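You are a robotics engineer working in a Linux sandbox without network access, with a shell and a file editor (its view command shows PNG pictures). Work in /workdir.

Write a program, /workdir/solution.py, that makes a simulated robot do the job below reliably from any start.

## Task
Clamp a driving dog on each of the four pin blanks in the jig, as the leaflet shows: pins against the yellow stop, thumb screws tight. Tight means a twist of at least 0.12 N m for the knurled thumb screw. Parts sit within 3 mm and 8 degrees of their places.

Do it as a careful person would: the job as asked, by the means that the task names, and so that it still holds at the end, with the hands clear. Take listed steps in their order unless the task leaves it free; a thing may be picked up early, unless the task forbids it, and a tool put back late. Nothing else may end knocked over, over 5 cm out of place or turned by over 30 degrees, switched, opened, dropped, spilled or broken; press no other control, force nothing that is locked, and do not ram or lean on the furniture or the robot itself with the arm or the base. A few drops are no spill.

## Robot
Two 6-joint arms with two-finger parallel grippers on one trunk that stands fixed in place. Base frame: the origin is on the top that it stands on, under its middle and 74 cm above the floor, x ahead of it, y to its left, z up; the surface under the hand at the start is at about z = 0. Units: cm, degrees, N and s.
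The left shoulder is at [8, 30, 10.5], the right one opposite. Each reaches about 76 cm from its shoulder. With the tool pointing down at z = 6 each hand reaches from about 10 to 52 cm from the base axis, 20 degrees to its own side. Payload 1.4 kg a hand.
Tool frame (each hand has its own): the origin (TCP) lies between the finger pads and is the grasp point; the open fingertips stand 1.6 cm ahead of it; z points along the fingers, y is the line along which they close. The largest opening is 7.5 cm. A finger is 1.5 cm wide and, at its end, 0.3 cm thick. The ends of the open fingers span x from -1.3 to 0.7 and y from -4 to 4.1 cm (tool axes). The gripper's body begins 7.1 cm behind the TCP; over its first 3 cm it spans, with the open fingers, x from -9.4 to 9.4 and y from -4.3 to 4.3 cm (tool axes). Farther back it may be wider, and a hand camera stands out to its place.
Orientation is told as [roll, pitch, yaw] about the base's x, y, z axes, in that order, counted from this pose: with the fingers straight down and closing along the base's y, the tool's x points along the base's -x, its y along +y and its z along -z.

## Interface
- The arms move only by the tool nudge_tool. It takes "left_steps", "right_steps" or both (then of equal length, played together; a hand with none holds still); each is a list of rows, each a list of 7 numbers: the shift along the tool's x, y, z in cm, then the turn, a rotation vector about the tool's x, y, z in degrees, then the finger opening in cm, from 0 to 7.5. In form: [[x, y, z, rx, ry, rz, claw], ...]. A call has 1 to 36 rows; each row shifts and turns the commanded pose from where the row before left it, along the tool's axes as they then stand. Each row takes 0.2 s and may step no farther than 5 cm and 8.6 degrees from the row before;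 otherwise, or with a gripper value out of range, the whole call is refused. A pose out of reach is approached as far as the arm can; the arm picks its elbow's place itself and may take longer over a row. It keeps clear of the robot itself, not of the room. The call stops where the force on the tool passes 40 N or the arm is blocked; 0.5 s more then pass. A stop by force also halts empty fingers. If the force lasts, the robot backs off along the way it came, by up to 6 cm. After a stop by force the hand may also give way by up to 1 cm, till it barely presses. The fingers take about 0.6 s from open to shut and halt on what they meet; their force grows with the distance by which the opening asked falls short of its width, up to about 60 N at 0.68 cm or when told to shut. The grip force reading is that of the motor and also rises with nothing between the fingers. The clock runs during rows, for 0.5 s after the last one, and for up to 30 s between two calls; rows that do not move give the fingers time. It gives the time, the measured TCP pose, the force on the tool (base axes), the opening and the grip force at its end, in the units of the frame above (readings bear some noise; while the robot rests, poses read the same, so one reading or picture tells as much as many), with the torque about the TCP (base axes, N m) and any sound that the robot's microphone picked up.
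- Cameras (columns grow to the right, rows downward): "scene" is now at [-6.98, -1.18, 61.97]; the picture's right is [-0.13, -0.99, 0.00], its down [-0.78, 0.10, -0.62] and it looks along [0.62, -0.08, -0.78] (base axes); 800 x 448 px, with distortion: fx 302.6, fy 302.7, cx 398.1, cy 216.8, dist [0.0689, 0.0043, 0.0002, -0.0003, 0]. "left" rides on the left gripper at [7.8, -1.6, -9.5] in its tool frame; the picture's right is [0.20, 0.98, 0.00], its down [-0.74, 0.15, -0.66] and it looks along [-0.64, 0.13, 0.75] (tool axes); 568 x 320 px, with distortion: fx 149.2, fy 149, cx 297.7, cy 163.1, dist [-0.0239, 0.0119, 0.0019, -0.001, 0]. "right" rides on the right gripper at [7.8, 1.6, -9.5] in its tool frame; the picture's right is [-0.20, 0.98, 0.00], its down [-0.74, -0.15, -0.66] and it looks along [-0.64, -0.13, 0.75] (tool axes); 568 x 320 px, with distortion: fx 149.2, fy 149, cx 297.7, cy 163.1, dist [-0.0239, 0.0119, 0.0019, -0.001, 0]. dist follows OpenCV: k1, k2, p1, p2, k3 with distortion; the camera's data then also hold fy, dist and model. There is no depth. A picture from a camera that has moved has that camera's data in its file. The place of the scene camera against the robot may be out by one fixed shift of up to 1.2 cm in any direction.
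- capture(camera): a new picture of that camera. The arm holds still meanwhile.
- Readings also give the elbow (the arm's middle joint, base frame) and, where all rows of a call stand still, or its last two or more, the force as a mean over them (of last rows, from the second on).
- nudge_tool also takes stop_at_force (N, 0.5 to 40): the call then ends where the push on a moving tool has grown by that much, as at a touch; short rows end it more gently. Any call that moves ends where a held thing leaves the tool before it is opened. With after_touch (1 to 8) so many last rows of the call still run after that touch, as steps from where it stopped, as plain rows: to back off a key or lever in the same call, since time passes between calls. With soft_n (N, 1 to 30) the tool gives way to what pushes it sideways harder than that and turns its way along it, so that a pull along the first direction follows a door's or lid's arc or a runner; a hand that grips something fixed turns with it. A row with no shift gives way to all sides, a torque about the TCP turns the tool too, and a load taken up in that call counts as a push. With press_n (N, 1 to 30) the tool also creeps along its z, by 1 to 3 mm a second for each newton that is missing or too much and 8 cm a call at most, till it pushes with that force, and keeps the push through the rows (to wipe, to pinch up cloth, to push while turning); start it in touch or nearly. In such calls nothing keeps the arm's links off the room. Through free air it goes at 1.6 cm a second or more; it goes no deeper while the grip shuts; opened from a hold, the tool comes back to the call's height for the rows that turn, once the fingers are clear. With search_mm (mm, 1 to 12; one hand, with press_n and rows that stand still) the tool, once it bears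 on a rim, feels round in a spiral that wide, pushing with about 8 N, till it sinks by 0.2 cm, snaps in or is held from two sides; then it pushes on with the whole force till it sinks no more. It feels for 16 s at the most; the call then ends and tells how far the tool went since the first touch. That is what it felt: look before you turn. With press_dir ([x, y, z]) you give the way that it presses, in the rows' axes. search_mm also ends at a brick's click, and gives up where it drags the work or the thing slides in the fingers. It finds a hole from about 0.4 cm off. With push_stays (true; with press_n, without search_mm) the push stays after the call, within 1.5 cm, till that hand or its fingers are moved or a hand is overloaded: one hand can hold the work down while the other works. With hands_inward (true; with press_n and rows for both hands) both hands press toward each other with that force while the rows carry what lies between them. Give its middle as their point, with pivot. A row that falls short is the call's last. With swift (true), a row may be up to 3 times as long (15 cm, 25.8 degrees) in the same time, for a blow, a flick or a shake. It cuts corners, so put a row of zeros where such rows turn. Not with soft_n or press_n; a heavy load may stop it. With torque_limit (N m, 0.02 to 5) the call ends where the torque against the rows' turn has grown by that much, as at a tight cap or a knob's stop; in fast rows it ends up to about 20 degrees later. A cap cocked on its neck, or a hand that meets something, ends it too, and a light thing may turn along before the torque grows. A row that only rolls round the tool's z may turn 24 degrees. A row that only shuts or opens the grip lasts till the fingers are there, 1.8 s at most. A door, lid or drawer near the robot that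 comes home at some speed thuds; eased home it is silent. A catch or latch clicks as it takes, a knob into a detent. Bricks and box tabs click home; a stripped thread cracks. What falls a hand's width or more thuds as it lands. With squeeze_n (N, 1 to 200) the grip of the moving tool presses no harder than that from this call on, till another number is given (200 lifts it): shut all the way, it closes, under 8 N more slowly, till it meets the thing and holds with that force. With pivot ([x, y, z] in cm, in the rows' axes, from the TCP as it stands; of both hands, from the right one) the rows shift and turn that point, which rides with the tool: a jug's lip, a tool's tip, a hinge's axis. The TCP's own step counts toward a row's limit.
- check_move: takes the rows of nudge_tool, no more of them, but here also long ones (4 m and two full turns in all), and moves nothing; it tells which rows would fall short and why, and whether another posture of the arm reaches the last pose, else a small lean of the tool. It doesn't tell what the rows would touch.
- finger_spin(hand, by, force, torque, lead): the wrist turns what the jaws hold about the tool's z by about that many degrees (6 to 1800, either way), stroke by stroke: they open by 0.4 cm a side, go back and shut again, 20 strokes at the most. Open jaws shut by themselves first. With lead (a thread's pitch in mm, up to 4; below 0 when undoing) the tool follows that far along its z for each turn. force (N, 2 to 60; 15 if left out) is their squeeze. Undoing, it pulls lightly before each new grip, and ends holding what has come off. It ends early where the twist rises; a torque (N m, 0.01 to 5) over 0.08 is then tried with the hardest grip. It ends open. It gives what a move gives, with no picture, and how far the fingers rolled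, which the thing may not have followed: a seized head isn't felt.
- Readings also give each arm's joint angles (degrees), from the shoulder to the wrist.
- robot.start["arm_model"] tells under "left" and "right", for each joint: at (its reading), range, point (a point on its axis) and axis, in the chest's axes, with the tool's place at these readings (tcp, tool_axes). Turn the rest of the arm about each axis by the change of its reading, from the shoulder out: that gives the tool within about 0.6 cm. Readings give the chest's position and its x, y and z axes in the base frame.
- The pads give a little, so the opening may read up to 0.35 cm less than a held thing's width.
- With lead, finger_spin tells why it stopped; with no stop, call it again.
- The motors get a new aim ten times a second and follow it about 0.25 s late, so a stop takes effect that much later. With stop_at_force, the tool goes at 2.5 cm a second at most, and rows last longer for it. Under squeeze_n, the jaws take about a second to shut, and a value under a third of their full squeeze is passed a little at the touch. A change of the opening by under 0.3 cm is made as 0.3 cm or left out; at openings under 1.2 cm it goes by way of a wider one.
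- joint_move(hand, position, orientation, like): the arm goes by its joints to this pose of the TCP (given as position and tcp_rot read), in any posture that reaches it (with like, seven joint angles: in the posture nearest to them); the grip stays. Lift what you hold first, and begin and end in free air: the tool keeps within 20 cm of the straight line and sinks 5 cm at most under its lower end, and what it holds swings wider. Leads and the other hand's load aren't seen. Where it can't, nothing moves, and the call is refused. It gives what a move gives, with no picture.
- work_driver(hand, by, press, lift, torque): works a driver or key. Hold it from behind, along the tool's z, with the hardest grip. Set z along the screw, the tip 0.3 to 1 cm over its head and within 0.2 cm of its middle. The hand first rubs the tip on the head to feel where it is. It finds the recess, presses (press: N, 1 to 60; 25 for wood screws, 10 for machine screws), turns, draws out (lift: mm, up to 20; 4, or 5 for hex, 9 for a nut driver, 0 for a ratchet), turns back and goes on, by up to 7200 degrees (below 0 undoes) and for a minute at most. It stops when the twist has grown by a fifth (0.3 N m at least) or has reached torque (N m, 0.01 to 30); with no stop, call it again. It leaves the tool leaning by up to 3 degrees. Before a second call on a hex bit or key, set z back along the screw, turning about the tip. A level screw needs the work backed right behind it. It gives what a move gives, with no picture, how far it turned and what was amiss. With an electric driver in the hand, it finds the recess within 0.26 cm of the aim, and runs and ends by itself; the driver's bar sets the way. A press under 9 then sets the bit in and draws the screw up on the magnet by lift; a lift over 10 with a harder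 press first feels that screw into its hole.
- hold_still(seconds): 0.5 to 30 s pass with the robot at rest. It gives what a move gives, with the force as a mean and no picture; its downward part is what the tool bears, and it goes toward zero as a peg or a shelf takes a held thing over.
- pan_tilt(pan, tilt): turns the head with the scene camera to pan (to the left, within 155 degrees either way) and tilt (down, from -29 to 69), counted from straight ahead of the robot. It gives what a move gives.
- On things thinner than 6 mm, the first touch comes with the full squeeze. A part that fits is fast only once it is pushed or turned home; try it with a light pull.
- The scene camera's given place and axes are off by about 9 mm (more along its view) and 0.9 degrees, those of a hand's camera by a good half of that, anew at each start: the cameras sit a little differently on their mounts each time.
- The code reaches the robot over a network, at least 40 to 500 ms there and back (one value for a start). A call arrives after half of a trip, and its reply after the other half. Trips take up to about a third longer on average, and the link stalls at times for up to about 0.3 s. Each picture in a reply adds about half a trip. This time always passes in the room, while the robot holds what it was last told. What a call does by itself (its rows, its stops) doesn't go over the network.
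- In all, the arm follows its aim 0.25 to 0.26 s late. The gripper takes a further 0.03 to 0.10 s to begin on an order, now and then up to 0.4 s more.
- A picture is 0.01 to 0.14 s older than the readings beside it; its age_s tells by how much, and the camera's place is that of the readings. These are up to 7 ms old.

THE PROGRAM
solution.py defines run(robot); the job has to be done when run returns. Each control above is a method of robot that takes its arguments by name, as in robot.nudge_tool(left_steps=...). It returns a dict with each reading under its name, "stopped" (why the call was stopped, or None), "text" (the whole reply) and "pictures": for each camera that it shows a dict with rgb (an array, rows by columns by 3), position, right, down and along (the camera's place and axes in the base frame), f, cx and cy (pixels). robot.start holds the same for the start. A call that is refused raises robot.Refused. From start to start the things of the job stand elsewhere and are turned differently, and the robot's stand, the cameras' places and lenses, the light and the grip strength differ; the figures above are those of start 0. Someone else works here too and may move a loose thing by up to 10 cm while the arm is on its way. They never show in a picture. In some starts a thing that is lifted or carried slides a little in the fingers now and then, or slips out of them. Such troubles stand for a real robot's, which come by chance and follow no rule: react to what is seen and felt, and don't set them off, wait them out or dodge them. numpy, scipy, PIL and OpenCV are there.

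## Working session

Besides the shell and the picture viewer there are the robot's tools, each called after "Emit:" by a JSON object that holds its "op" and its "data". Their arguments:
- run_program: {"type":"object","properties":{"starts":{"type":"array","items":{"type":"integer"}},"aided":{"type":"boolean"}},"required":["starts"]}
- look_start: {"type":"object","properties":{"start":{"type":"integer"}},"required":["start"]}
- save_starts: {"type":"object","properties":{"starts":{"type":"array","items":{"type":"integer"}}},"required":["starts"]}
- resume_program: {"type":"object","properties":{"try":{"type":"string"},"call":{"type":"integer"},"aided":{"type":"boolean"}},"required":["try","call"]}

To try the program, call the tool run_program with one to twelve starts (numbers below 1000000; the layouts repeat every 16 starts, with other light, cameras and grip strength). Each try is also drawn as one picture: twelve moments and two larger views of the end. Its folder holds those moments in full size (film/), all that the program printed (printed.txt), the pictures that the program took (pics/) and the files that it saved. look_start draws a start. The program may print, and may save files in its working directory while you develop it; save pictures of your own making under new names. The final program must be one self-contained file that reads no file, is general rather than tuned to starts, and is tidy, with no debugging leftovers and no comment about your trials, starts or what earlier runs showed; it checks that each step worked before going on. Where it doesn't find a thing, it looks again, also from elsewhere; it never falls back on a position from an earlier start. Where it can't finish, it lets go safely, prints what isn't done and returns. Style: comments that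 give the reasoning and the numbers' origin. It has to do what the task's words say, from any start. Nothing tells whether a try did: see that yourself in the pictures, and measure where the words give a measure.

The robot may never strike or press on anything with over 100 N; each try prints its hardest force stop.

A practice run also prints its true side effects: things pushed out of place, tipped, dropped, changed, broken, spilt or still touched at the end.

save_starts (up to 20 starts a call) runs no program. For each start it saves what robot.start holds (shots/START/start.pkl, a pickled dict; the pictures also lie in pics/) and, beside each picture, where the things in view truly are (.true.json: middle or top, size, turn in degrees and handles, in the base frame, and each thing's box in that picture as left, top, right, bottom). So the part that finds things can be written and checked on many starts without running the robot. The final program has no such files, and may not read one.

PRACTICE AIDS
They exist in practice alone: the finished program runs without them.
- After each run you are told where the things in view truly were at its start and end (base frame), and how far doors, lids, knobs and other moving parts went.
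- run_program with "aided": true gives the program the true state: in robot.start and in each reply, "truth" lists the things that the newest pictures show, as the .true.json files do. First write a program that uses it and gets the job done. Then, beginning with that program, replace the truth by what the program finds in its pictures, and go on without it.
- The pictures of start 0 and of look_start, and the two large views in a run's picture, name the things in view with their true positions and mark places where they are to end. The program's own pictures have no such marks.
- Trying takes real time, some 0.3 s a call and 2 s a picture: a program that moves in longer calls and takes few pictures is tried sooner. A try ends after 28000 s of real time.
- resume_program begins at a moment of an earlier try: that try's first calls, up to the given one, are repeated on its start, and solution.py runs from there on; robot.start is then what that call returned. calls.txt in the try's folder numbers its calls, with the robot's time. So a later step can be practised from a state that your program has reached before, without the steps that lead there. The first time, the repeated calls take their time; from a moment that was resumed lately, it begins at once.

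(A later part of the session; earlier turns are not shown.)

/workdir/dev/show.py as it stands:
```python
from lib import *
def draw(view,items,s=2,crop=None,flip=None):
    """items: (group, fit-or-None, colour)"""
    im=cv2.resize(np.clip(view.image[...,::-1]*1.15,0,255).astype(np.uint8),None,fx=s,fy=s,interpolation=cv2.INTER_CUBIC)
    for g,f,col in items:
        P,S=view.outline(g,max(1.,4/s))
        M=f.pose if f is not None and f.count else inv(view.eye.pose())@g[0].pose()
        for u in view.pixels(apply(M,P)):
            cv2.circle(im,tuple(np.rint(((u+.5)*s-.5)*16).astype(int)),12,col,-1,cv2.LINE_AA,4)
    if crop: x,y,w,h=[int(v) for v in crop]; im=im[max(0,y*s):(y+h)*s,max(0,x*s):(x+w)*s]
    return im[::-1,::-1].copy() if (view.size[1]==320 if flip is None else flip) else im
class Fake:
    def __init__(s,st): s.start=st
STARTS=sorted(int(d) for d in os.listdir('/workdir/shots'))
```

Emit:
{"op": "run_program", "data": {"starts": [0,15,3,6,9]}}

```text
start 0: the program ran to its end; ended at 1007 s after 478 calls; force stops 0; side effects: dog bolt is still touched; picture: runs/023_start0/film.png
truly, at the start (base frame, cm): tailed driving dog middle [20.6, -3.4, 3.7], turned -176.0 degrees; plain pin blank middle [79.5, 10.1, 2.6], turned -148.0 degrees; tailed driving dog middle [14.2, -3.9, 3.7], turned -176.0 degrees; plain pin blank middle [76.0, 7.8, 2.6], turned -148.0 degrees; tailed driving dog middle [21.0, -9.8, 3.7], turned -176.0 degrees; plain pin blank middle [72.4, 5.6, 2.6], turned -148.0 degrees; tailed driving dog middle [14.6, -10.3, 3.7], turned -176.0 degrees; plain pin blank middle [68.9, 3.3, 2.6], turned -148.0 degrees; knurled thumb screw middle [27.3, 15.3, 1.8], turned 152.0 degrees; knurled thumb screw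 middle [22.7, 17.7, 1.8], turned 152.0 degrees; knurled thumb screw middle [24.9, 10.7, 1.8], turned 152.0 degrees; knurled thumb screw middle [20.3, 13.1, 1.8], turned 152.0 degrees; screw block middle [23.8, 14.2, 0.9], turned 152.0 degrees; leaflet middle [64.5, -29.4, 13.3], turned -159.0 degrees; dog block middle [17.6, -6.8, 1.4], turned -176.0 degrees; pin rest middle [74.2, 6.7, 1.4], turned -148.0 degrees
truly, at the end (base frame, cm): tailed driving dog middle [53.5, -5.4, 4.3], turned -180.0 degrees; plain pin blank middle [53.5, 0.0, 5.6], turned -180.0 degrees; tailed driving dog middle [32.4, -5.4, 4.3], turned -180.0 degrees; plain pin blank middle [46.5, 0.0, 5.6], turned -180.0 degrees; tailed driving dog middle [46.5, -5.4, 4.3], turned 180.0 degrees; plain pin blank middle [32.5, 0.0, 5.6], turned 179.0 degrees; tailed driving dog middle [39.5, -5.4, 4.3], turned 180.0 degrees; plain pin blank middle [39.5, 0.0, 5.6], turned -180.0 degrees; knurled thumb screw middle [27.3, 15.3, 1.8], turned 152.0 degrees; knurled thumb screw middle [22.7, 17.7, 1.8], turned 152.0 degrees; knurled thumb screw middle [32.3, -5.4, 7.6], turned 131.0 degrees; knurled thumb screw middle [20.3, 13.1, 1.8], turned 152.0 degrees; dog block middle [17.6, -6.9, 1.4], turned -176.0 degrees; screw block middle [23.8, 14.2, 0.9], turned 152.0 degrees; leaflet middle [64.5, -29.4, 13.3], turned -159.0 degrees; pin rest middle [72.5, 6.2, 1.4], turned -151.0 degrees
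TROUBLE the right arm stopped: stopped in row 22 (right hand): the held thing left the tool; the commanded pose is now the measured one {'dog': 4, 'pin': 4, 'screw': 0} ['fit_next', 'tighten', 'g', 'move', 'g', 'send']
calls 478 views 137 real 1119 cpu 181

start 15: the program ran to its end; ended at 336 s after 202 calls; force stops 0; side effects: none; picture: runs/023_start15/film.png
truly, at the start (base frame, cm): tailed driving dog middle [20.2, -5.9, 3.7], turned 175.0 degrees; plain pin blank middle [81.1, 12.4, 2.6], turned 169.0 degrees; tailed driving dog middle [13.9, -5.3, 3.7], turned 175.0 degrees; plain pin blank middle [77.0, 13.2, 2.6], turned 169.0 degrees; tailed driving dog middle [19.7, -12.3, 3.7], turned 175.0 degrees; plain pin blank middle [72.9, 14.0, 2.6], turned 169.0 degrees; tailed driving dog middle [13.3, -11.7, 3.7], turned 175.0 degrees; plain pin blank middle [68.7, 14.7, 2.6], turned 169.0 degrees; knurled thumb screw middle [24.4, 19.1, 1.8], turned -172.0 degrees; knurled thumb screw middle [19.3, 18.4, 1.8], turned -172.0 degrees; knurled thumb screw middle [25.2, 13.9, 1.8], turned -172.0 degrees; knurled thumb screw middle [20.0, 13.2, 1.8], turned -172.0 degrees; screw block middle [22.2, 16.2, 0.9], turned -172.0 degrees; leaflet middle [54.4, -23.5, 13.3], turned -174.0 degrees; dog block middle [16.8, -8.8, 1.4], turned 175.0 degrees; pin rest middle [74.9, 13.6, 1.4], turned 169.0 degrees
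truly, at the end (base frame, cm): tailed driving dog middle [46.5, -5.4, 4.3], turned 179.0 degrees; plain pin blank middle [81.1, 12.4, 2.6], turned 169.0 degrees; tailed driving dog middle [32.5, -5.4, 4.3], turned 0.0 degrees; plain pin blank middle [77.0, 13.2, 2.6], turned 169.0 degrees; tailed driving dog middle [53.5, -5.4, 4.3], turned -179.0 degrees; plain pin blank middle [72.9, 14.0, 2.6], turned 169.0 degrees; tailed driving dog middle [39.5, -5.4, 4.3], turned 180.0 degrees; plain pin blank middle [32.5, 0.0, 5.6], turned 0.0 degrees; knurled thumb screw middle [24.4, 19.1, 1.8], turned -172.0 degrees; knurled thumb screw middle [19.3, 18.4, 1.8], turned -172.0 degrees; knurled thumb screw middle [25.2, 13.9, 1.8], turned -172.0 degrees; knurled thumb screw middle [20.0, 13.2, 1.8], turned -172.0 degrees; pin rest middle [74.9, 13.6, 1.4], turned 169.0 degrees; dog block middle [16.8, -8.8, 1.4], turned 175.0 degrees; leaflet middle [54.4, -23.5, 13.3], turned -174.0 degrees
TROUBLE the pin rest is not where it was {'dog': 4, 'pin': 1, 'screw': 0} ['fit_next', 'take', 'reach', 'see_part', 'see_home']
calls 202 views 68 real 494 cpu 83

start 3: the program ran to its end; ended at 322 s after 151 calls; force stops 0; side effects: none; picture: runs/023_start3/film.png
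truly, at the start (base frame, cm): tailed driving dog middle [23.4, -60.8, 3.7], turned -73.0 degrees; plain pin blank middle [22.0, -0.7, 2.6], turned -97.0 degrees; tailed driving dog middle [25.3, -66.9, 3.7], turned -73.0 degrees; plain pin blank middle [21.4, -4.8, 2.6], turned -97.0 degrees; tailed driving dog middle [29.5, -58.9, 3.7], turned -73.0 degrees; plain pin blank middle [20.9, -9.0, 2.6], turned -97.0 degrees; tailed driving dog middle [31.4, -65.0, 3.7], turned -73.0 degrees; plain pin blank middle [20.4, -13.2, 2.6], turned -97.0 degrees; knurled thumb screw middle [2.2, -53.4, 1.8], turned -99.0 degrees; knurled thumb screw middle [1.4, -58.5, 1.8], turned -99.0 degrees; knurled thumb screw middle [7.3, -54.2, 1.8], turned -99.0 degrees; knurled thumb screw middle [6.5, -59.3, 1.8], turned -99.0 degrees; leaflet middle [49.2, -47.6, 13.3], turned -92.0 degrees; brown crate middle [57.0, 15.5, 5.2], turned -87.0 degrees; pin rest middle [21.2, -6.9, 1.4], turned -97.0 degrees; dog block middle [27.4, -62.9, 1.4], turned -73.0 degrees
truly, at the end (base frame, cm): tailed driving dog middle [25.4, -40.5, 4.3], turned -90.0 degrees; plain pin blank middle [22.0, -0.7, 2.6], turned -97.0 degrees; tailed driving dog middle [25.4, -33.5, 4.3], turned -91.0 degrees; plain pin blank middle [21.4, -4.8, 2.6], turned -97.0 degrees; tailed driving dog middle [25.4, -26.5, 4.3], turned 90.0 degrees; plain pin blank middle [20.9, -9.0, 2.6], turned -97.0 degrees; tailed driving dog middle [25.4, -47.5, 4.3], turned -91.0 degrees; plain pin blank middle [20.0, -26.5, 5.6], turned -90.0 degrees; pin rest middle [21.2, -6.9, 1.4], turned -97.0 degrees; brown crate middle [57.0, 15.5, 5.2], turned -87.0 degrees; screw block middle [4.4, -56.4, 0.9], turned -99.0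 degrees; leaflet middle [49.2, -47.6, 13.3], turned -92.0 degrees; dog block middle [27.4, -62.9, 1.4], turned -73.0 degrees
TROUBLE the right arm stopped: out of reach {'dog': 4, 'pin': 0, 'screw': 0} ['fit_next', 'push_home', 'let_go', 'open', 'g', 'send']
calls 151 views 54 real 450 cpu 93

start 6: the program ran to its end; ended at 777 s after 364 calls; force stops 0; side effects: dog bolt is still touched; picture: runs/023_start6/film.png
truly, at the start (base frame, cm): tailed driving dog middle [35.5, -58.8, 3.7], turned -89.0 degrees; plain pin blank middle [36.9, -3.7, 2.6], turned -115.0 degrees; tailed driving dog middle [35.6, -65.2, 3.7], turned -89.0 degrees; plain pin blank middle [35.1, -7.5, 2.6], turned -115.0 degrees; tailed driving dog middle [41.9, -58.7, 3.7], turned -89.0 degrees; plain pin blank middle [33.3, -11.3, 2.6], turned -115.0 degrees; tailed driving dog middle [42.0, -65.1, 3.7], turned -89.0 degrees; plain pin blank middle [31.6, -15.1, 2.6], turned -115.0 degrees; knurled thumb screw middle [22.6, -59.5, 1.8], turned -77.0 degrees; knurled thumb screw middle [23.7, -64.6, 1.8], turned -77.0 degrees; knurled thumb screw middle [27.6, -58.4, 1.8], turned -77.0 degrees; knurled thumb screw middle [28.8, -63.4, 1.8], turned -77.0 degrees; leaflet middle [57.2, -32.0, 13.3], turned -87.0 degrees; pin rest middle [34.2, -9.4, 1.4], turned -115.0 degrees; brown crate middle [67.0, 15.5, 5.2], turned -87.0 degrees; dog block middle [38.8, -62.0, 1.4], turned -89.0 degrees
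truly, at the end (base frame, cm): tailed driving dog middle [35.4, -26.5, 4.3], turned 90.0 degrees; plain pin blank middle [30.0, -26.5, 5.6], turned -90.0 degrees; tailed driving dog middle [35.4, -33.4, 4.3], turned -90.0 degrees; plain pin blank middle [30.0, -40.5, 5.6], turned -90.0 degrees; tailed driving dog middle [35.4, -40.5, 4.3], turned -92.0 degrees; plain pin blank middle [30.0, -33.5, 5.6], turned -90.0 degrees; tailed driving dog middle [35.4, -47.5, 4.3], turned -90.0 degrees; plain pin blank middle [30.0, -47.5, 5.6], turned -90.0 degrees; knurled thumb screw middle [35.3, -33.3, 7.7], turned -11.0 degrees; knurled thumb screw middle [23.7, -64.5, 1.8], turned -78.0 degrees; knurled thumb screw middle [27.7, -58.3, 1.8], turned -78.0 degrees; knurled thumb screw middle [28.8, -63.4, 1.8], turned -78.0 degrees; leaflet middle [57.2, -32.0, 13.3], turned -87.0 degrees; pin rest middle [34.2, -9.5, 1.4], turned -115.0 degrees; dog block middle [38.8, -62.0, 1.4], turned -89.0 degrees; screw block middle [25.7, -61.4, 0.9], turned -78.0 degrees
TROUBLE the right arm stopped: stopped in row 23 (right hand): the held thing left the tool; the commanded pose is now the measured one {'dog': 4, 'pin': 4, 'screw': 0} ['fit_next', 'tighten', 'g', 'move', 'g', 'send']
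calls 364 views 116 real 872 cpu 190

start 9: the program ran to its end; ended at 630 s after 259 calls; force stops 0; side effects: none; picture: runs/023_start9/film.png
truly, at the start (base frame, cm): tailed driving dog middle [35.2, -38.6, 3.7], turned -102.0 degrees; plain pin blank middle [31.8, 28.4, 2.6], turned -118.0 degrees; tailed driving dog middle [33.9, -44.9, 3.7], turned -102.0 degrees; plain pin blank middle [29.8, 24.7, 2.6], turned -118.0 degrees; tailed driving dog middle [41.5, -40.0, 3.7], turned -102.0 degrees; plain pin blank middle [27.8, 21.0, 2.6], turned -118.0 degrees; tailed driving dog middle [40.2, -46.2, 3.7], turned -102.0 degrees; plain pin blank middle [25.8, 17.3, 2.6], turned -118.0 degrees; knurled thumb screw middle [22.3, -37.4, 1.8], turned -111.0 degrees; knurled thumb screw middle [20.4, -42.3, 1.8], turned -111.0 degrees; knurled thumb screw middle [27.1, -39.3, 1.8], turned -111.0 degrees; knurled thumb screw middle [25.3, -44.2, 1.8], turned -111.0 degrees; pin rest middle [28.8, 22.8, 1.4], turned -118.0 degrees; screw block middle [23.8, -40.8, 0.9], turned -111.0 degrees; dog block middle [37.7, -42.4, 1.4], turned -102.0 degrees; brown crate middle [67.0, 35.5, 5.2], turned -87.0 degrees
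truly, at the end (base frame, cm): tailed driving dog middle [35.4, -20.5, 4.3], turned 90.0 degrees; plain pin blank middle [30.0, -13.5, 5.6], turned -90.0 degrees; tailed driving dog middle [35.4, -6.5, 4.3], turned 91.0 degrees; plain pin blank middle [30.0, -6.5, 5.6], turned -90.0 degrees; tailed driving dog middle [35.4, -27.5, 4.3], turned 90.0 degrees; tailed driving dog middle [35.4, -13.5, 4.3], turned -90.0 degrees; plain pin blank middle [30.0, -27.5, 5.6], turned 90.0 degrees; knurled thumb screw middle [22.3, -37.4, 1.8], turned -111.0 degrees; knurled thumb screw middle [20.4, -42.3, 1.8], turned -111.0 degrees; knurled thumb screw middle [27.1, -39.3, 1.8], turned -111.0 degrees; knurled thumb screw middle [25.3, -44.2, 1.8], turned -111.0 degrees; screw block middle [23.8, -40.8, 0.9], turned -111.0 degrees; dog block middle [37.7, -42.4, 1.4], turned -102.0 degrees; leaflet middle [59.5, -16.0, 13.3], turned -82.0 degrees; pin rest middle [28.8, 22.8, 1.4], turned -118.0 degrees
TROUBLE the right arm stopped: out of reach {'dog': 4, 'pin': 2, 'screw': 0} ['fit_next', 'push_home', 'let_go', 'open', 'g', 'send']
calls 259 views 84 real 792 cpu 164
```

```bash
cd /workdir && ls src dev && wc -l src/*.py && cat dev/tail.sh dev/x6.py dev/dbg.py dev/post.py dev/edit.py
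```

```text
dev:
ba.py
base0.py
build.py
cal.py
dbg.py
dry.py
e1.py
e2.py
e3.py
edit.py
env.sh
fing.pkl
fing.py
kin0.py
layouts.py
lib.py
parts.py
post.py
sheet.py
show.py
stat.py
tail.sh
vis0.py
x1.py
x2.py
x3.py
x4.py
x5.py
x6.py
x7.py

src:
a_geometry.py
b_chain.py
c_shapes.py
d_belief.py
e_view.py
f_plan_view.py
g_arm.py
h_room.py
i_grasp.py
j_bench.py
k_eyes.py
l_hand.py
m_job.py
   76 src/a_geometry.py
  120 src/b_chain.py
  166 src/c_shapes.py
  103 src/d_belief.py
  206 src/e_view.py
  108 src/f_plan_view.py
  246 src/g_arm.py
  128 src/h_room.py
   72 src/i_grasp.py
   87 src/j_bench.py
  121 src/k_eyes.py
  163 src/l_hand.py
  197 src/m_job.py
 1793 total
#!/bin/bash
# tail.sh run_start n : compact end of the log before the traceback
sed '/^Traceback/,$d' /workdir/runs/$1/log.txt | sed 's/ lead \[.*//; s/\[ */[/g; s/  */ /g' | grep -v 'fingers q' | tail -n $2 | cut -c1-${3:-170}
@guarded
def run(robot):
    job=Job(robot); job._start=robot.start
    try:
        job.survey()
        for kind in STORES:
            while len(job.done[kind])<4:
                save(job,f'{kind}{len(job.done[kind])}.pkl')
                job.fit_next(kind)
        print('ALL DONE')
    except Trouble as e:
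        log(traceback.format_exc()); print('TROUBLE',e,{k:len(v) for k,v in job.done.items()},[f.name for f in traceback.extract_tb(e.__traceback__)][1:])
        save(job,'trouble.pkl')
        job.view(); [job.view(a) for a in job.arms]

# ---- dev hooks
import pickle, time, traceback, os
np.set_printoptions(precision=2,suppress=True,linewidth=200)
_LOG=open('log.txt','w')
def log(*a): print(*a,file=_LOG,flush=True)
_N=[0]; _CUR={}
def _wrap(cls,name,after=None,before=None):
    f=getattr(cls,name)
    def g(self,*a,**k):
        if before: before(self,*a,**k)
        r=f(self,*a,**k)
        if after: after(self,r,*a,**k)
        return r
    setattr(cls,name,g)
def _flush():
    if 'im' in _CUR:
        cv2.imwrite(_CUR['name'],_CUR['im'][::-1,::-1] if _CUR['flip'] else _CUR['im'],[1,85]); _CUR.clear()
def _view(self,v,arm=None,picture=None):
    _flush(); _N[0]+=1
    s=3 if arm else 2
    _CUR.update(s=s,name=f'v{_N[0]:03d}.jpg',flip=bool(arm),im=cv2.resize(np.clip(v.image[...,::-1]*1.15,0,255).astype(np.uint8),None,fx=s,fy=s,interpolation=cv2.INTER_CUBIC))
    log(f'-- view {_N[0]} {arm.side if arm else "scene"} call {_CALLS[0]}', arm.pose()[:3,3] if arm else '')
_wrap(Bench,'view',_view)
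def _paint(view,group,col):
    if 'im' not in _CUR: return
    P,S=view.outline(group,2.5); M=inv(view.eye.pose())@group[0].pose(); s=_CUR['s']
    for u in view.pixels(apply(M,P)):
        cv2.circle(_CUR['im'],tuple(np.rint(((u+.5)*s-.5)*16).astype(int)),13,col,-1,cv2.LINE_AA,4)
_spot=Worker.spot
def spot(self,view,thing,*spreads,group=None,**k):
    was=inv(view.eye.pose())@thing.pose()
    r=_spot(self,view,thing,*spreads,group=group,**k)
    now=inv(view.eye.pose())@thing.pose()
    if r: log(f'   {thing.kind} q={r.quality:.2f} n={r.count} s={r.surprise:.1f} moved',gap(was,now),*(('in jig',(inv(self.jig.pose())@thing.pose())[:3,3],(inv(self.jig.pose())@thing.pose())[:3,2 if thing.kind=='screw' else 0]*57.3) if thing.kind in STORES and thing.parent not in self.stores.values() else ('z',thing.pose()[2,3].round(2))))
    else:
        f=view.fit(group or [thing]); log(f'   {thing.kind} NOT SEEN q={f.quality:.2f} n={f.count} s={f.surprise:.1f}')
    _paint(view,group or [thing],(0,255,0) if r else (0,0,255))
    return r
Worker.spot=spot
_wrap(Bench,'find',lambda s,r,t,v:log('   find',t.kind,r,t.pose()[:2,3] if t.known() else '',np.degrees(np.arctan2(*t.pose()[1::-1,0])).round(1) if t.known() else ''))
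_wrap(Arm,'move',lambda s,r,p,*a,**k:log(f'      move {s.side} n={len(p)} short',r,'q',s.q.round(1),'tw',s.twist,'w',s.width,'lead',s.lead.ravel()) )
_wrap(Arm,'trim',lambda s,r,*a,**k:log(f'   trim left {r:.3f}'))
_wrap(Arm,'grip',lambda s,r,*a,**k:log(f'   grip {r}'))
_wrap(Handler,'probe',lambda s,r,*a,**k:log(f'   ENTER depth {r:.2f}'))
_wrap(Job,'plan',lambda s,r,*a,**k:log(f'PLAN {r[0].part.kind} {s.parts[r[0].part.kind].index(r[0].part)} -> {r[1]} {r[0].arm.side} w={r[0].width} hold',r[0].hold[:3,3],'z',(r[0].part.pose()@r[0].hold)[:3,2]))
_wrap(Job,'turning_grasp',lambda s,r,*a:log('TURN',r[0].arm.side,len(r[1]),'z',r[1][0][:3,2]))
_wrap(Job,'sliding_grasp',lambda s,r,*a:log('SLIDE',r[0].arm.side,'stroke',round(r[1],2),'z',r[0].hold[:3,2]))
_CALLS=[0]; _REC=[]
_wrap(Arm,'send',lambda s,r,c,*a,**k:_REC.append(('send',s.side,np.array(c),np.array(r[s.side+'_joint angles'])[JOINTS],r[s.side+'_ft_force'],r[s.side+'_moment'],r['clock'])))
_wrap(Arm,'read',lambda s,r,*a:_REC.append(('read',s.side,s.q.copy(),s.reading.copy(),s.held and s.held.kind)))
_wrap(View,'accept',lambda s,r,t,f:_REC.append(('fit',getattr(s.eye.parent,'side',None),t.kind,f.pose,f.weight,f.pull,s.eye.local(),t.pose())))
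class Spy:
    def __init__(s,r): s.__dict__['r']=r
    def __getattr__(s,n):
        f=getattr(s.r,n)
        if n in('start','Refused'): return f
        def g(**k):
            _CALLS[0]+=1; r=f(**k)
            if r.get('stopped'): log('STOPPED',r['stopped'])
            t=[l for l in r.get('text','').split('\n') if l and not l.startswith(('clock','left_','right_','chest','head pan','left joints allow','right joints allow'))]
            if t and n!='capture': log('   TEXT',' | '.join(t)[:400])
            s.__dict__['last']=r
            return r
        return g
def save(job,name):
    r=job.robot; job.robot=None
    for a in job.arms: a.robot=None
    try: pickle.dump(_state(job),open(name,'wb'))
    finally:
        job.robot=r
        for a in job.arms: a.robot=r
    log('SAVED',name,'call',_CALLS[0])
def _state(job):
    things=[job.overhead.parent,job.overhead]+job.things+[t for a in job.arms for t in (a.eye,a.fingers,a.stand)]
    objs=[job.belief]+job.arms+things
    ref=lambda o: None if o is None else [k for k,x in enumerate(objs) if x is o][0]
    return dict(start={k:v for k,v in job._start.items()},x=job.belief.x,cov=job.belief.cov,things=[(ref(t.parent),t.nominal) for t in things],
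        arms=[{**{k:v for k,v in a.__dict__.items() if isinstance(v,(np.ndarray,float,int))},'held':ref(a.held)} for a in job.arms],
        fitted={k:{y:ref(p) for y,p in d.items()} for k,d in job.fitted.items()},done=job.done,calls=_CALLS[0])
def restore(robot,st):
    class F: start=st['start']
    job=Job(F); job.robot=robot; job._start=st['start']
    things=[job.overhead.parent,job.overhead]+job.things+[t for a in job.arms for t in (a.eye,a.fingers,a.stand)]
    objs=[job.belief]+job.arms+things
    job.belief.x,job.belief.cov=st['x'],st['cov']
    for t,(p,n) in zip(things,st['things']): t.parent,t.nominal=None if p is None else objs[p],n
    for a,d in zip(job.arms,st['arms']):
        a.__dict__.update(d); a.robot=robot; a.held=None if d['held'] is None else objs[d['held']]
    job.fitted={k:{y:objs[p] for y,p in d.items()} for k,d in st['fitted'].items()}
    _CALLS[0]=st['calls']; job.done=st['done']
    return job
def guarded(f):
    def run(robot):
        t=time.time()
        try: f(Spy(robot))
        except Exception: log(traceback.format_exc()); print(traceback.format_exc()[-400:])
        pickle.dump(_REC,open('rec.pkl','wb'))
        _flush(); print('calls',_CALLS[0],'views',_N[0],'real',round(time.time()-t),'cpu',round(time.process_time()))
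    return run
from show import *
_o=open
def open_(p,*a): return _o('/tmp/log.txt',*a) if p=='log.txt' else _o(p,*a)
exec(compile(_o('/workdir/dev/dbg.py').read().replace("open('log.txt','w')","sys.stdout"),'dbg','exec'),globals())
def pic(run,name):
    d=json.load(open(f'/workdir/runs/{run}/pics/{name}.json')); d['rgb']=cv2.imread(f'/workdir/runs/{run}/pics/{name}.png')[...,::-1]
    return d
def load(run,name):
    st=pickle.load(open(f'/workdir/runs/{run}/{name}','rb')); return restore(None,st)
def sub(f,a,b,n=1):
    f='/workdir/src/'+f if '/' not in f else f
    s=open(f).read(); assert a in s,(f,a); open(f,'w').write(s.replace(a,b) if n==0 else s.replace(a,b,n))
```

```bash
cd /workdir && cat src/a_*.py src/b_*.py src/c_*.py
```

```text
"""Clamps a driving dog on each of four pin blanks, in the leaflet's order: dogs, pins, thumb screws.

The holes leave under a millimetre of room, while the arms read centimetres wrong and stick in
their joints. So the program keeps one estimate (a Kalman filter) of where each thing is and of how
each arm and camera errs, feeds it by fitting the things' outlines to the pictures, and steers the
joints with their friction allowed for. Units: cm, degrees, N. A pose is a 4 x 4 matrix.
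"""
import cv2
import numpy as np
from scipy.fft import irfft2, rfft2
from scipy.optimize import linear_sum_assignment
from scipy.sparse.csgraph import dijkstra
from scipy.spatial import ConvexHull
from scipy.spatial.transform import Rotation


class Trouble(Exception):
    """A step did not work; the text says what was seen or felt."""


# ---------------------------------------------------------------------------------- geometry

def frame(place=(0, 0, 0), axes=np.eye(3)):
    pose = np.eye(4)
    pose[:3, :3], pose[:3, 3] = axes, place
    return pose


def shift(x=0, y=0, z=0):
    return frame((x, y, z))


def turn(x=0, y=0, z=0):
    return step((0, 0, 0, x, y, z))


def step(move):
    """The pose reached by a shift (first three numbers) and a rotation vector (last three)."""
    return frame(move[:3], cv2.Rodrigues(np.radians(np.array(move[3:], float)))[0])


def inv(pose):
    return frame(-pose[:3, 3] @ pose[:3, :3], pose[:3, :3].T)


def gap(a, b):
    """The step, in a's axes, that leads from pose a to pose b."""
    d = inv(a) @ b
    return np.r_[d[:3, 3], Rotation.from_matrix(d[:3, :3]).as_rotvec(degrees=True)]


def apply(pose, points):
    return np.asarray(points) @ pose[:3, :3].T + pose[:3, 3]


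def norm(v):
    return np.sqrt(np.einsum('...i,...i', v, v))


def unit(v):
    return v / (norm(v)[..., None] + 1e-12)


def angle(a, b):
    return np.degrees(np.arccos(np.clip(np.einsum('...i,...i', unit(a), unit(b)), -1, 1)))


def line(a, b, count):
    """Poses along the straight way from a to b, without a itself."""
    return np.array([a @ step(gap(a, b) * k / count) for k in range(1, count + 1)])


UP = np.array([0., 0, 1])
DOWNWARD = np.diag([-1., 1, -1, 1])  # the tool's pose at roll = pitch = yaw = 0


# -------------------------------------------------------------------------------- kinematics

JOINTS = [0, 1, 3, 4, 5, 6]  # of the seven angles in a reading, the third never moves
SQUARE = np.array([0., 0, 90, 0, 90, 0])  # upper arm upright, forearm and tool straight ahead
TIP = 1.6  # the fingertips stand this far ahead of the TCP


def hand_balls():
    """Balls that fill the gripper, as (x, y, z, radius, finger) with the fingers shut.

    A finger is a wedge whose outline was measured in the hand cameras' pictures; the body's
    sizes are those of the robot's description.
    """
    balls = []
    for z in (1.45, 1, .5, 0, -.6, -1.3, -2.1, -3, -4, -5, -6.2):
        back = np.interp(-z, (-1.6, 3.7, 4.8), (-.8, -4.6, -9.4))
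        front = np.interp(-z, (-1.6, 1.3), (.5, .7))
        radius = np.interp(-z, (-1.6, 1.3, 5), (.15, .4, 1.35))
        count = int((front - back - 2 * radius) / max(.6, 1.5 * radius)) + 2
        for x in np.linspace(back + radius, front - radius, count):
            balls += [(x, side * radius, z, radius, side) for side in (-1, 1)]
    balls += [(x, y, -8.3, 1.5, 0) for x in (-8, -5.6, -3.2, -.7) for y in (-2.9, 0, 2.9)]
    balls += [(-4.4, 0, z, 3.3, 0) for z in (-11, -14, -17)]
    return np.array(balls + [(-8, 0, -10, 1.6, 0)])


HAND_BALLS = hand_balls()
# (link, ahead of the base axis, height, radius) in the square posture, from the scene pictures
LINK_BALLS = np.array(
    [(0, 0, 3, 4.6), (0, 1, 9.5, 5), (1, 2, 16, 3.6), (1, 2, 21, 3.6), (1, 2, 26, 4),
     (1, 2, 31, 5), (1, 2, 37, 5.5), (2, 5, 43, 5.8), (2, 12, 44, 4.5), (2, 17, 44, 4.2),
     (2, 22, 44, 4.2), (2, 27, 43.5, 4.5), (3, 30, 46, 4), (3, 34, 48.5, 3.8)])


class Chain:
    """One arm as its motors see it: poses from joint angles and back, for many at once."""

    def __init__(self, start, side):
        model = start['arm_model'][side]
        chest = frame(start['chest position'], np.transpose(start['chest axes']))
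        self.low, self.high = np.array(model['range'], float)[JOINTS].T
        self.zero = np.array(model['at'])[JOINTS]
        self.points = apply(chest, model['point'])[JOINTS]
        self.axes = unit(np.array(model['axis'])[JOINTS] @ chest[:3, :3].T)
        axes = Rotation.from_matrix(np.transpose(model['tool_axes'])).as_matrix()
        self.tcp = chest @ frame(model['tcp'], axes)
        # Counted from the square posture, the links' lengths can be read off directly.
        self.points, self.axes, self.tcp = self.joints(SQUARE)
        self.zero = SQUARE
        self.base = self.points[0]

    def links(self, q):
        """How each link has moved from the posture self.zero."""
        a = np.radians(q - self.zero)[..., None, None]
        k = np.cross(np.eye(3), self.axes[:, None])
        links = np.zeros(a.shape[:-2] + (4, 4))
        links[..., :3, :3] = np.eye(3) + np.sin(a) * k + (1 - np.cos(a)) * (k @ k)
        links[..., :3, 3] = self.points - (links[..., :3, :3] @ self.points[..., None])[..., 0]
        links[..., 3, 3] = 1
        for j in range(1, 6):
            links[..., j, :, :] = links[..., j - 1, :, :] @ links[..., j, :, :]
        return links

    def tool(self, q):
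        return self.links(q)[..., 5, :, :] @ self.tcp

    def joints(self, q):
        """Each joint's point and axis, and the tool's pose."""
        links = self.links(q)
        points = (links[:, :3, :3] @ self.points[..., None])[..., 0] + links[:, :3, 3]
        return points, (links[:, :3, :3] @ self.axes[..., None])[..., 0], links[5] @ self.tcp

    def jacobian(self, q):
        """The tool's step, in its own axes, for a degree of each joint."""
        points, axes, tool = self.joints(q)
        moves = np.radians(np.cross(axes, tool[:3, 3] - points))
        return np.c_[moves @ tool[:3, :3], axes @ tool[:3, :3]].T

    def solve(self, poses):
        """Elbow-up joint angles for the poses; NaN beyond the arm's length."""
        shoulder, elbow, wrist, crossing = self.points[1:5].copy()
        crossing[2] = self.points[5, 2]  # where the last two joints' axes meet
        upper, fore, neck = norm(elbow - shoulder), norm(wrist - elbow), crossing[0] - wrist[0]
        w = poses[..., :3, :3] @ apply(inv(self.tcp), crossing) + poses[..., :3, 3] - self.base
        swing = np.arctan2(w[..., 1], w[..., 0])
        a = poses[..., :3, :3] @ self.tcp[:3, :3].T
        c, s = np.cos(swing)[..., None], np.sin(swing)[..., None]
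        ahead, aside = c * a[..., 0, :] + s * a[..., 1, :], c * a[..., 1, :] - s * a[..., 0, :]
        pitch = np.arctan2(-a[..., 2, 0], ahead[..., 0])
        yaw = np.arcsin(np.clip(aside[..., 0], -1, 1))
        roll = np.arctan2(-aside[..., 2], aside[..., 1])
        r = norm(w[..., :2]) - neck * np.cos(pitch) - (shoulder - self.base)[0]
        z = w[..., 2] + neck * np.sin(pitch) - (shoulder - self.base)[2]
        bend = (r * r + z * z - upper ** 2 - fore ** 2) / (2 * upper * fore)
        bend = np.arccos(np.where(abs(bend) < 1, bend, np.nan))
        lean = np.arctan2(r, z) - np.arctan2(fore * np.sin(bend), upper + fore * np.cos(bend))
        bend = bend + np.arcsin((wrist - elbow)[2] / fore) - np.pi / 2
        q = np.stack([swing, lean, bend, pitch - lean - bend, yaw, roll], -1)
        return SQUARE + np.degrees(q) * np.sign(self.axes.sum(1))

    def margin(self, q):
        """Degrees left to the nearest limit.

        The elbow is kept from straightening (at 14) and the shoulder from leaning far back,
        where no camera has looked.
        """
        low = np.maximum(self.low, (-180, -45, 20, -180, 10, -180))
        return np.nan_to_num(np.minimum(q - low, self.high - q).min(-1), nan=-99)

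    def balls(self, q, hand):
        """Centres of the link balls and then of the hand's balls, for each posture in q."""
        links = self.links(q)
        own = links[..., LINK_BALLS[:, 0].astype(int), :3, :]
        x, y = self.base[0] + LINK_BALLS[:, 1:2], self.base[1]
        arm = own[..., 0] * x + own[..., 1] * y + own[..., 2] * LINK_BALLS[:, 2:3] + own[..., 3]
        tool = links[..., 5, :, :] @ self.tcp
        held = hand[:, :3] @ np.swapaxes(tool[..., :3, :3], -1, -2) + tool[..., None, :3, 3]
        return np.concatenate([arm, held], -2), np.r_[LINK_BALLS[:, 3], hand[:, 3]]


# ------------------------------------------------------------------------------------ shapes
# All sizes were measured by fitting these outlines to close pictures from several sides.

class Shape:
    """Edges for the cameras to find, convex lumps that hide things, and bounds for the arms."""

    def __init__(self):
        self.edges, self.lumps, self.bounds = [], [], []

    @staticmethod
    def layout(outline, level, axis):
        points = np.full((len(outline), 3), float(level))
        points[:, [(axis + 1) % 3, (axis + 2) % 3]] = outline
        return points

    def prism(self, outline, low, high, axis=2, smooth=False, lumps=(slice(None),), foot=True):
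        """An anticlockwise outline drawn out along an axis.

        A smooth side shows only as a silhouette. lumps splits a hollow outline into convex parts.
        Without foot, the lower edges are left out: they are lost in shadow or in the next part.
        """
        a, b, end = self.layout(outline, low, axis), self.layout(outline, high, axis), np.eye(3)[axis]
        sides = unit(np.cross(np.roll(a, -1, 0) - a, end))
        for i in range(len(a)):
            self.edges += [(b[i - 1], b[i], sides[i - 1], end, False),
                           (a[i], b[i], sides[i - 1], sides[i], smooth)]
            if foot:
                self.edges.append((a[i - 1], a[i], sides[i - 1], -end, False))
        for part in lumps:
            sides = unit(np.cross(np.roll(a[part], -1, 0) - a[part], end))
            self.lumps.append(np.c_[np.r_[sides, [end, -end]],
                                    np.r_[(sides * a[part]).sum(1), high, -low]])
        axes = np.roll(np.eye(3), 2 - axis, 1)
        corner, far = a.min(0), b.max(0)
        self.bounds.append((frame((corner + far) / 2, axes), (far - corner) @ axes / 2, smooth))
        return self

    def box(self, x0, x1, y0, y1, z0, z1, **options):
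        return self.prism([(x0, y0), (x1, y0), (x1, y1), (x0, y1)], z0, z1, **options)

    @staticmethod
    def circle(middle, radius, count):
        t = (np.arange(count) + .5) * 2 * np.pi / count
        return middle + radius * (1 + 3.3 / count ** 2) * np.c_[np.cos(t), np.sin(t)]

    def rod(self, radius, low, high, axis=2, middle=(0, 0), **options):
        return self.prism(self.circle(middle, radius, 24), low, high, axis, True, **options)

    def rim(self, radius, level, axis=2, middle=(0, 0), facing=1):
        """The mouth of a hole."""
        a, out = self.layout(self.circle(middle, radius, 16), level, axis), np.eye(3)[axis] * facing
        self.edges += [(a[i - 1], a[i], out, out, False) for i in range(16)]
        return self

    def done(self):
        """Packs the lists into arrays and lays points 1.2 mm apart along the edges."""
        a, b, self.face1, self.face2, self.smooth = map(np.array, zip(*self.edges))
        counts = np.ceil(norm(b - a) / .12).astype(int)
        self.owner = np.repeat(np.arange(len(a)), counts)
        along = np.concatenate([(np.arange(n) + .5) / n for n in counts])[:, None]
        self.points = a[self.owner] + along * (b - a)[self.owner]
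        self.strides = ((b - a) / counts[:, None])[self.owner]
        self.middles = (a + b) / 2
        self.planes = np.concatenate(self.lumps)
        self.first = np.cumsum([0] + [len(lump) for lump in self.lumps[:-1]])
        corner, far = np.r_[a, b].min(0), np.r_[a, b].max(0)
        self.hull = (frame((corner + far) / 2), (far - corner) / 2, False)
        return self

    def hides(self, eye, points):
        """Whether the sight lines from eye to the points pass through the shape."""
        rise = (points - eye) @ self.planes[:, :3].T + 1e-9
        reach = (self.planes[:, 3] - .03 - self.planes[:, :3] @ eye) / rise
        enter = np.maximum.reduceat(np.where(rise < 0, reach, 0), self.first, 1)
        leave = np.minimum.reduceat(np.where(rise > 0, reach, 1), self.first, 1)
        return (enter < leave).any(1)


# The jig's origin is on the table under the middle of the row of holes; x points to the stop.
STATIONS = (-10.5, -3.5, 3.5, 10.5)
RAIL_TOP, STOP_FACE, AXIS_HEIGHT = 4.02, 2.13, 5.64
V_BLOCKS, V_HALF = (-10.6, -3.4), .7


def jig_shape():
    jig = Shape().box(-12.71, 3.25, -15.86, 15.86, 0, .86, foot=False)
    jig.box(-1.19, 1.23, -12.98, 12.98, .86, RAIL_TOP).box(STOP_FACE, 3.12, -12.96, 12.96, .86, 6.34)
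    cheek = np.array([(RAIL_TOP, .775), (4.49, .775), (4.86, .924), (4.86, 1.21), (RAIL_TOP, 1.21)])
    vee = np.array([(0, .86), (1.49, .86), (1.49, 6.05), (1.24, 6.05), (0, 4.815),
                    (-1.24, 6.05), (-1.49, 6.05), (-1.49, .86)])
    for y in STATIONS:
        jig.prism(cheek, y - 1.4, y + 1.4, 1).prism(cheek[::-1] * (1, -1), y - 1.4, y + 1.4, 1)
        jig.rim(.37, RAIL_TOP, middle=(0, y))
        for x in V_BLOCKS:
            jig.prism(vee + (y, 0), x - V_HALF, x + V_HALF, 0, lumps=(slice(5), [4, 5, 6, 7, 0]))
    return jig.done()


# A dog's origin is the middle of its ring, x along the bore, z toward the threaded boss.
BOSS_TOP, TAIL = 1.9, 4.6
# A screw's origin is the middle of its head, a pin's its own middle with x along it.
HEAD_RADIUS, HEAD_HALF, SHANK = 1.09, .5, 2.3
PIN_RADIUS, PIN_HALF = .6, 7.5


def dog_shape():
    dog = Shape().rod(1.7, -.69, .69, 0).rim(.78, .69, 0).rim(.78, -.69, 0, facing=-1)
    dog.rod(.65, 1.4, BOSS_TOP, foot=False).rim(.3, BOSS_TOP)
    return dog.rod(.3, -TAIL, -1.5).done()


def rest_shape():
    rest = Shape()
    for side in (-1, 1):
        y0, y1 = sorted((3.43 * side, 5. * side))
        rest.box(-8.2, 8.2, y0, y1, 0, 2)
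        for x in np.add.outer(PIN_PLACES, (-1.035, 1.035)).ravel():
            rest.box(x - .345, x + .345, y0, y1, 2, 2.68, foot=False)
        rest.box(7.4 * side - .8, 7.4 * side + .8, -3.43, 3.43, 0, .8)
    return rest.done()


def sheet_at(height):
    """How far behind its easel's middle the leaflet is at a height: it leans back by 30 degrees."""
    return height * .571 - 9.9


def leaflet_shape():
    """An A3 sheet on an easel. Only the sheet is sought; the easel is given its full width."""
    low, high = (sheet_at(.4), .4), (sheet_at(26.1), 26.1)
    sheet = Shape().prism([low, (low[0] + .3, .3), (high[0] + .3, 26), high], -21.2, 21.2, 0)
    corners = np.array([(-21.2, *low), (21.2, *low), (21.2, *high), (-21.2, *high)])
    front = np.array([0, -.87, .5])
    sheet.edges = [(corners[i - 1], corners[i], front, -front, False) for i in range(4)]
    sheet.bounds = [(shift(0, sheet_at(13.2), 13.2) @ turn(-30), np.array([21.2, .3, 15]), False),
                    (shift(0, 5.5, 10) @ turn(20), np.array([21.2, .3, 10.6]), False),
                    (shift(0, 0, .3), np.array([21.2, 9.65, .3]), False)]
    return sheet.done()


PIN_PLACES = (-6.3, -2.1, 2.1, 6.3)
SHAPES = {
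    'jig': jig_shape(),
    'leaflet': leaflet_shape(),
    'dog': dog_shape(),
    'pin': Shape().rod(PIN_RADIUS, .06 - PIN_HALF, PIN_HALF - .06, 0).done(),
    'screw': Shape().rod(HEAD_RADIUS, -HEAD_HALF, HEAD_HALF).rod(.3, -SHANK, -.4).done(),
    'dog block': Shape().box(-5.75, 5.75, -5.25, 5.25, 0, 2.8).done(),
    'pin rest': rest_shape(),
    'screw block': Shape().box(-4.5, 4.5, -4.5, 4.5, 0, 1.72).done(),
}
STORES = {'dog': 'dog block', 'pin': 'pin rest', 'screw': 'screw block'}
# where the parts wait in their stores
PLACES = {
    'dog': [shift(x, y, 5) @ turn(z=90) for x in (-3.2, 3.2) for y in (-3.2, 3.2)],
    'pin': [shift(x, 0, 2.6) @ turn(z=90) for x in PIN_PLACES],
    'screw': [shift(x, y, 2.7) for x in (-2.6, 2.6) for y in (-2.6, 2.6)],
}
# balls (x, y, z, radius) round a part that is carried
PART_BALLS = {
    'dog': np.array([(0, 0, 0, 1.8)] + [(0, 0, z, .35) for z in np.linspace(-TAIL + .3, -2, 4)]),
    'pin': np.array([(x, 0, 0, .7) for x in np.linspace(-7, 7, 13)]),
    'screw': np.array([(0, 0, 0, 1.2), (0, 0, .3 - SHANK, .35)]),
}
```

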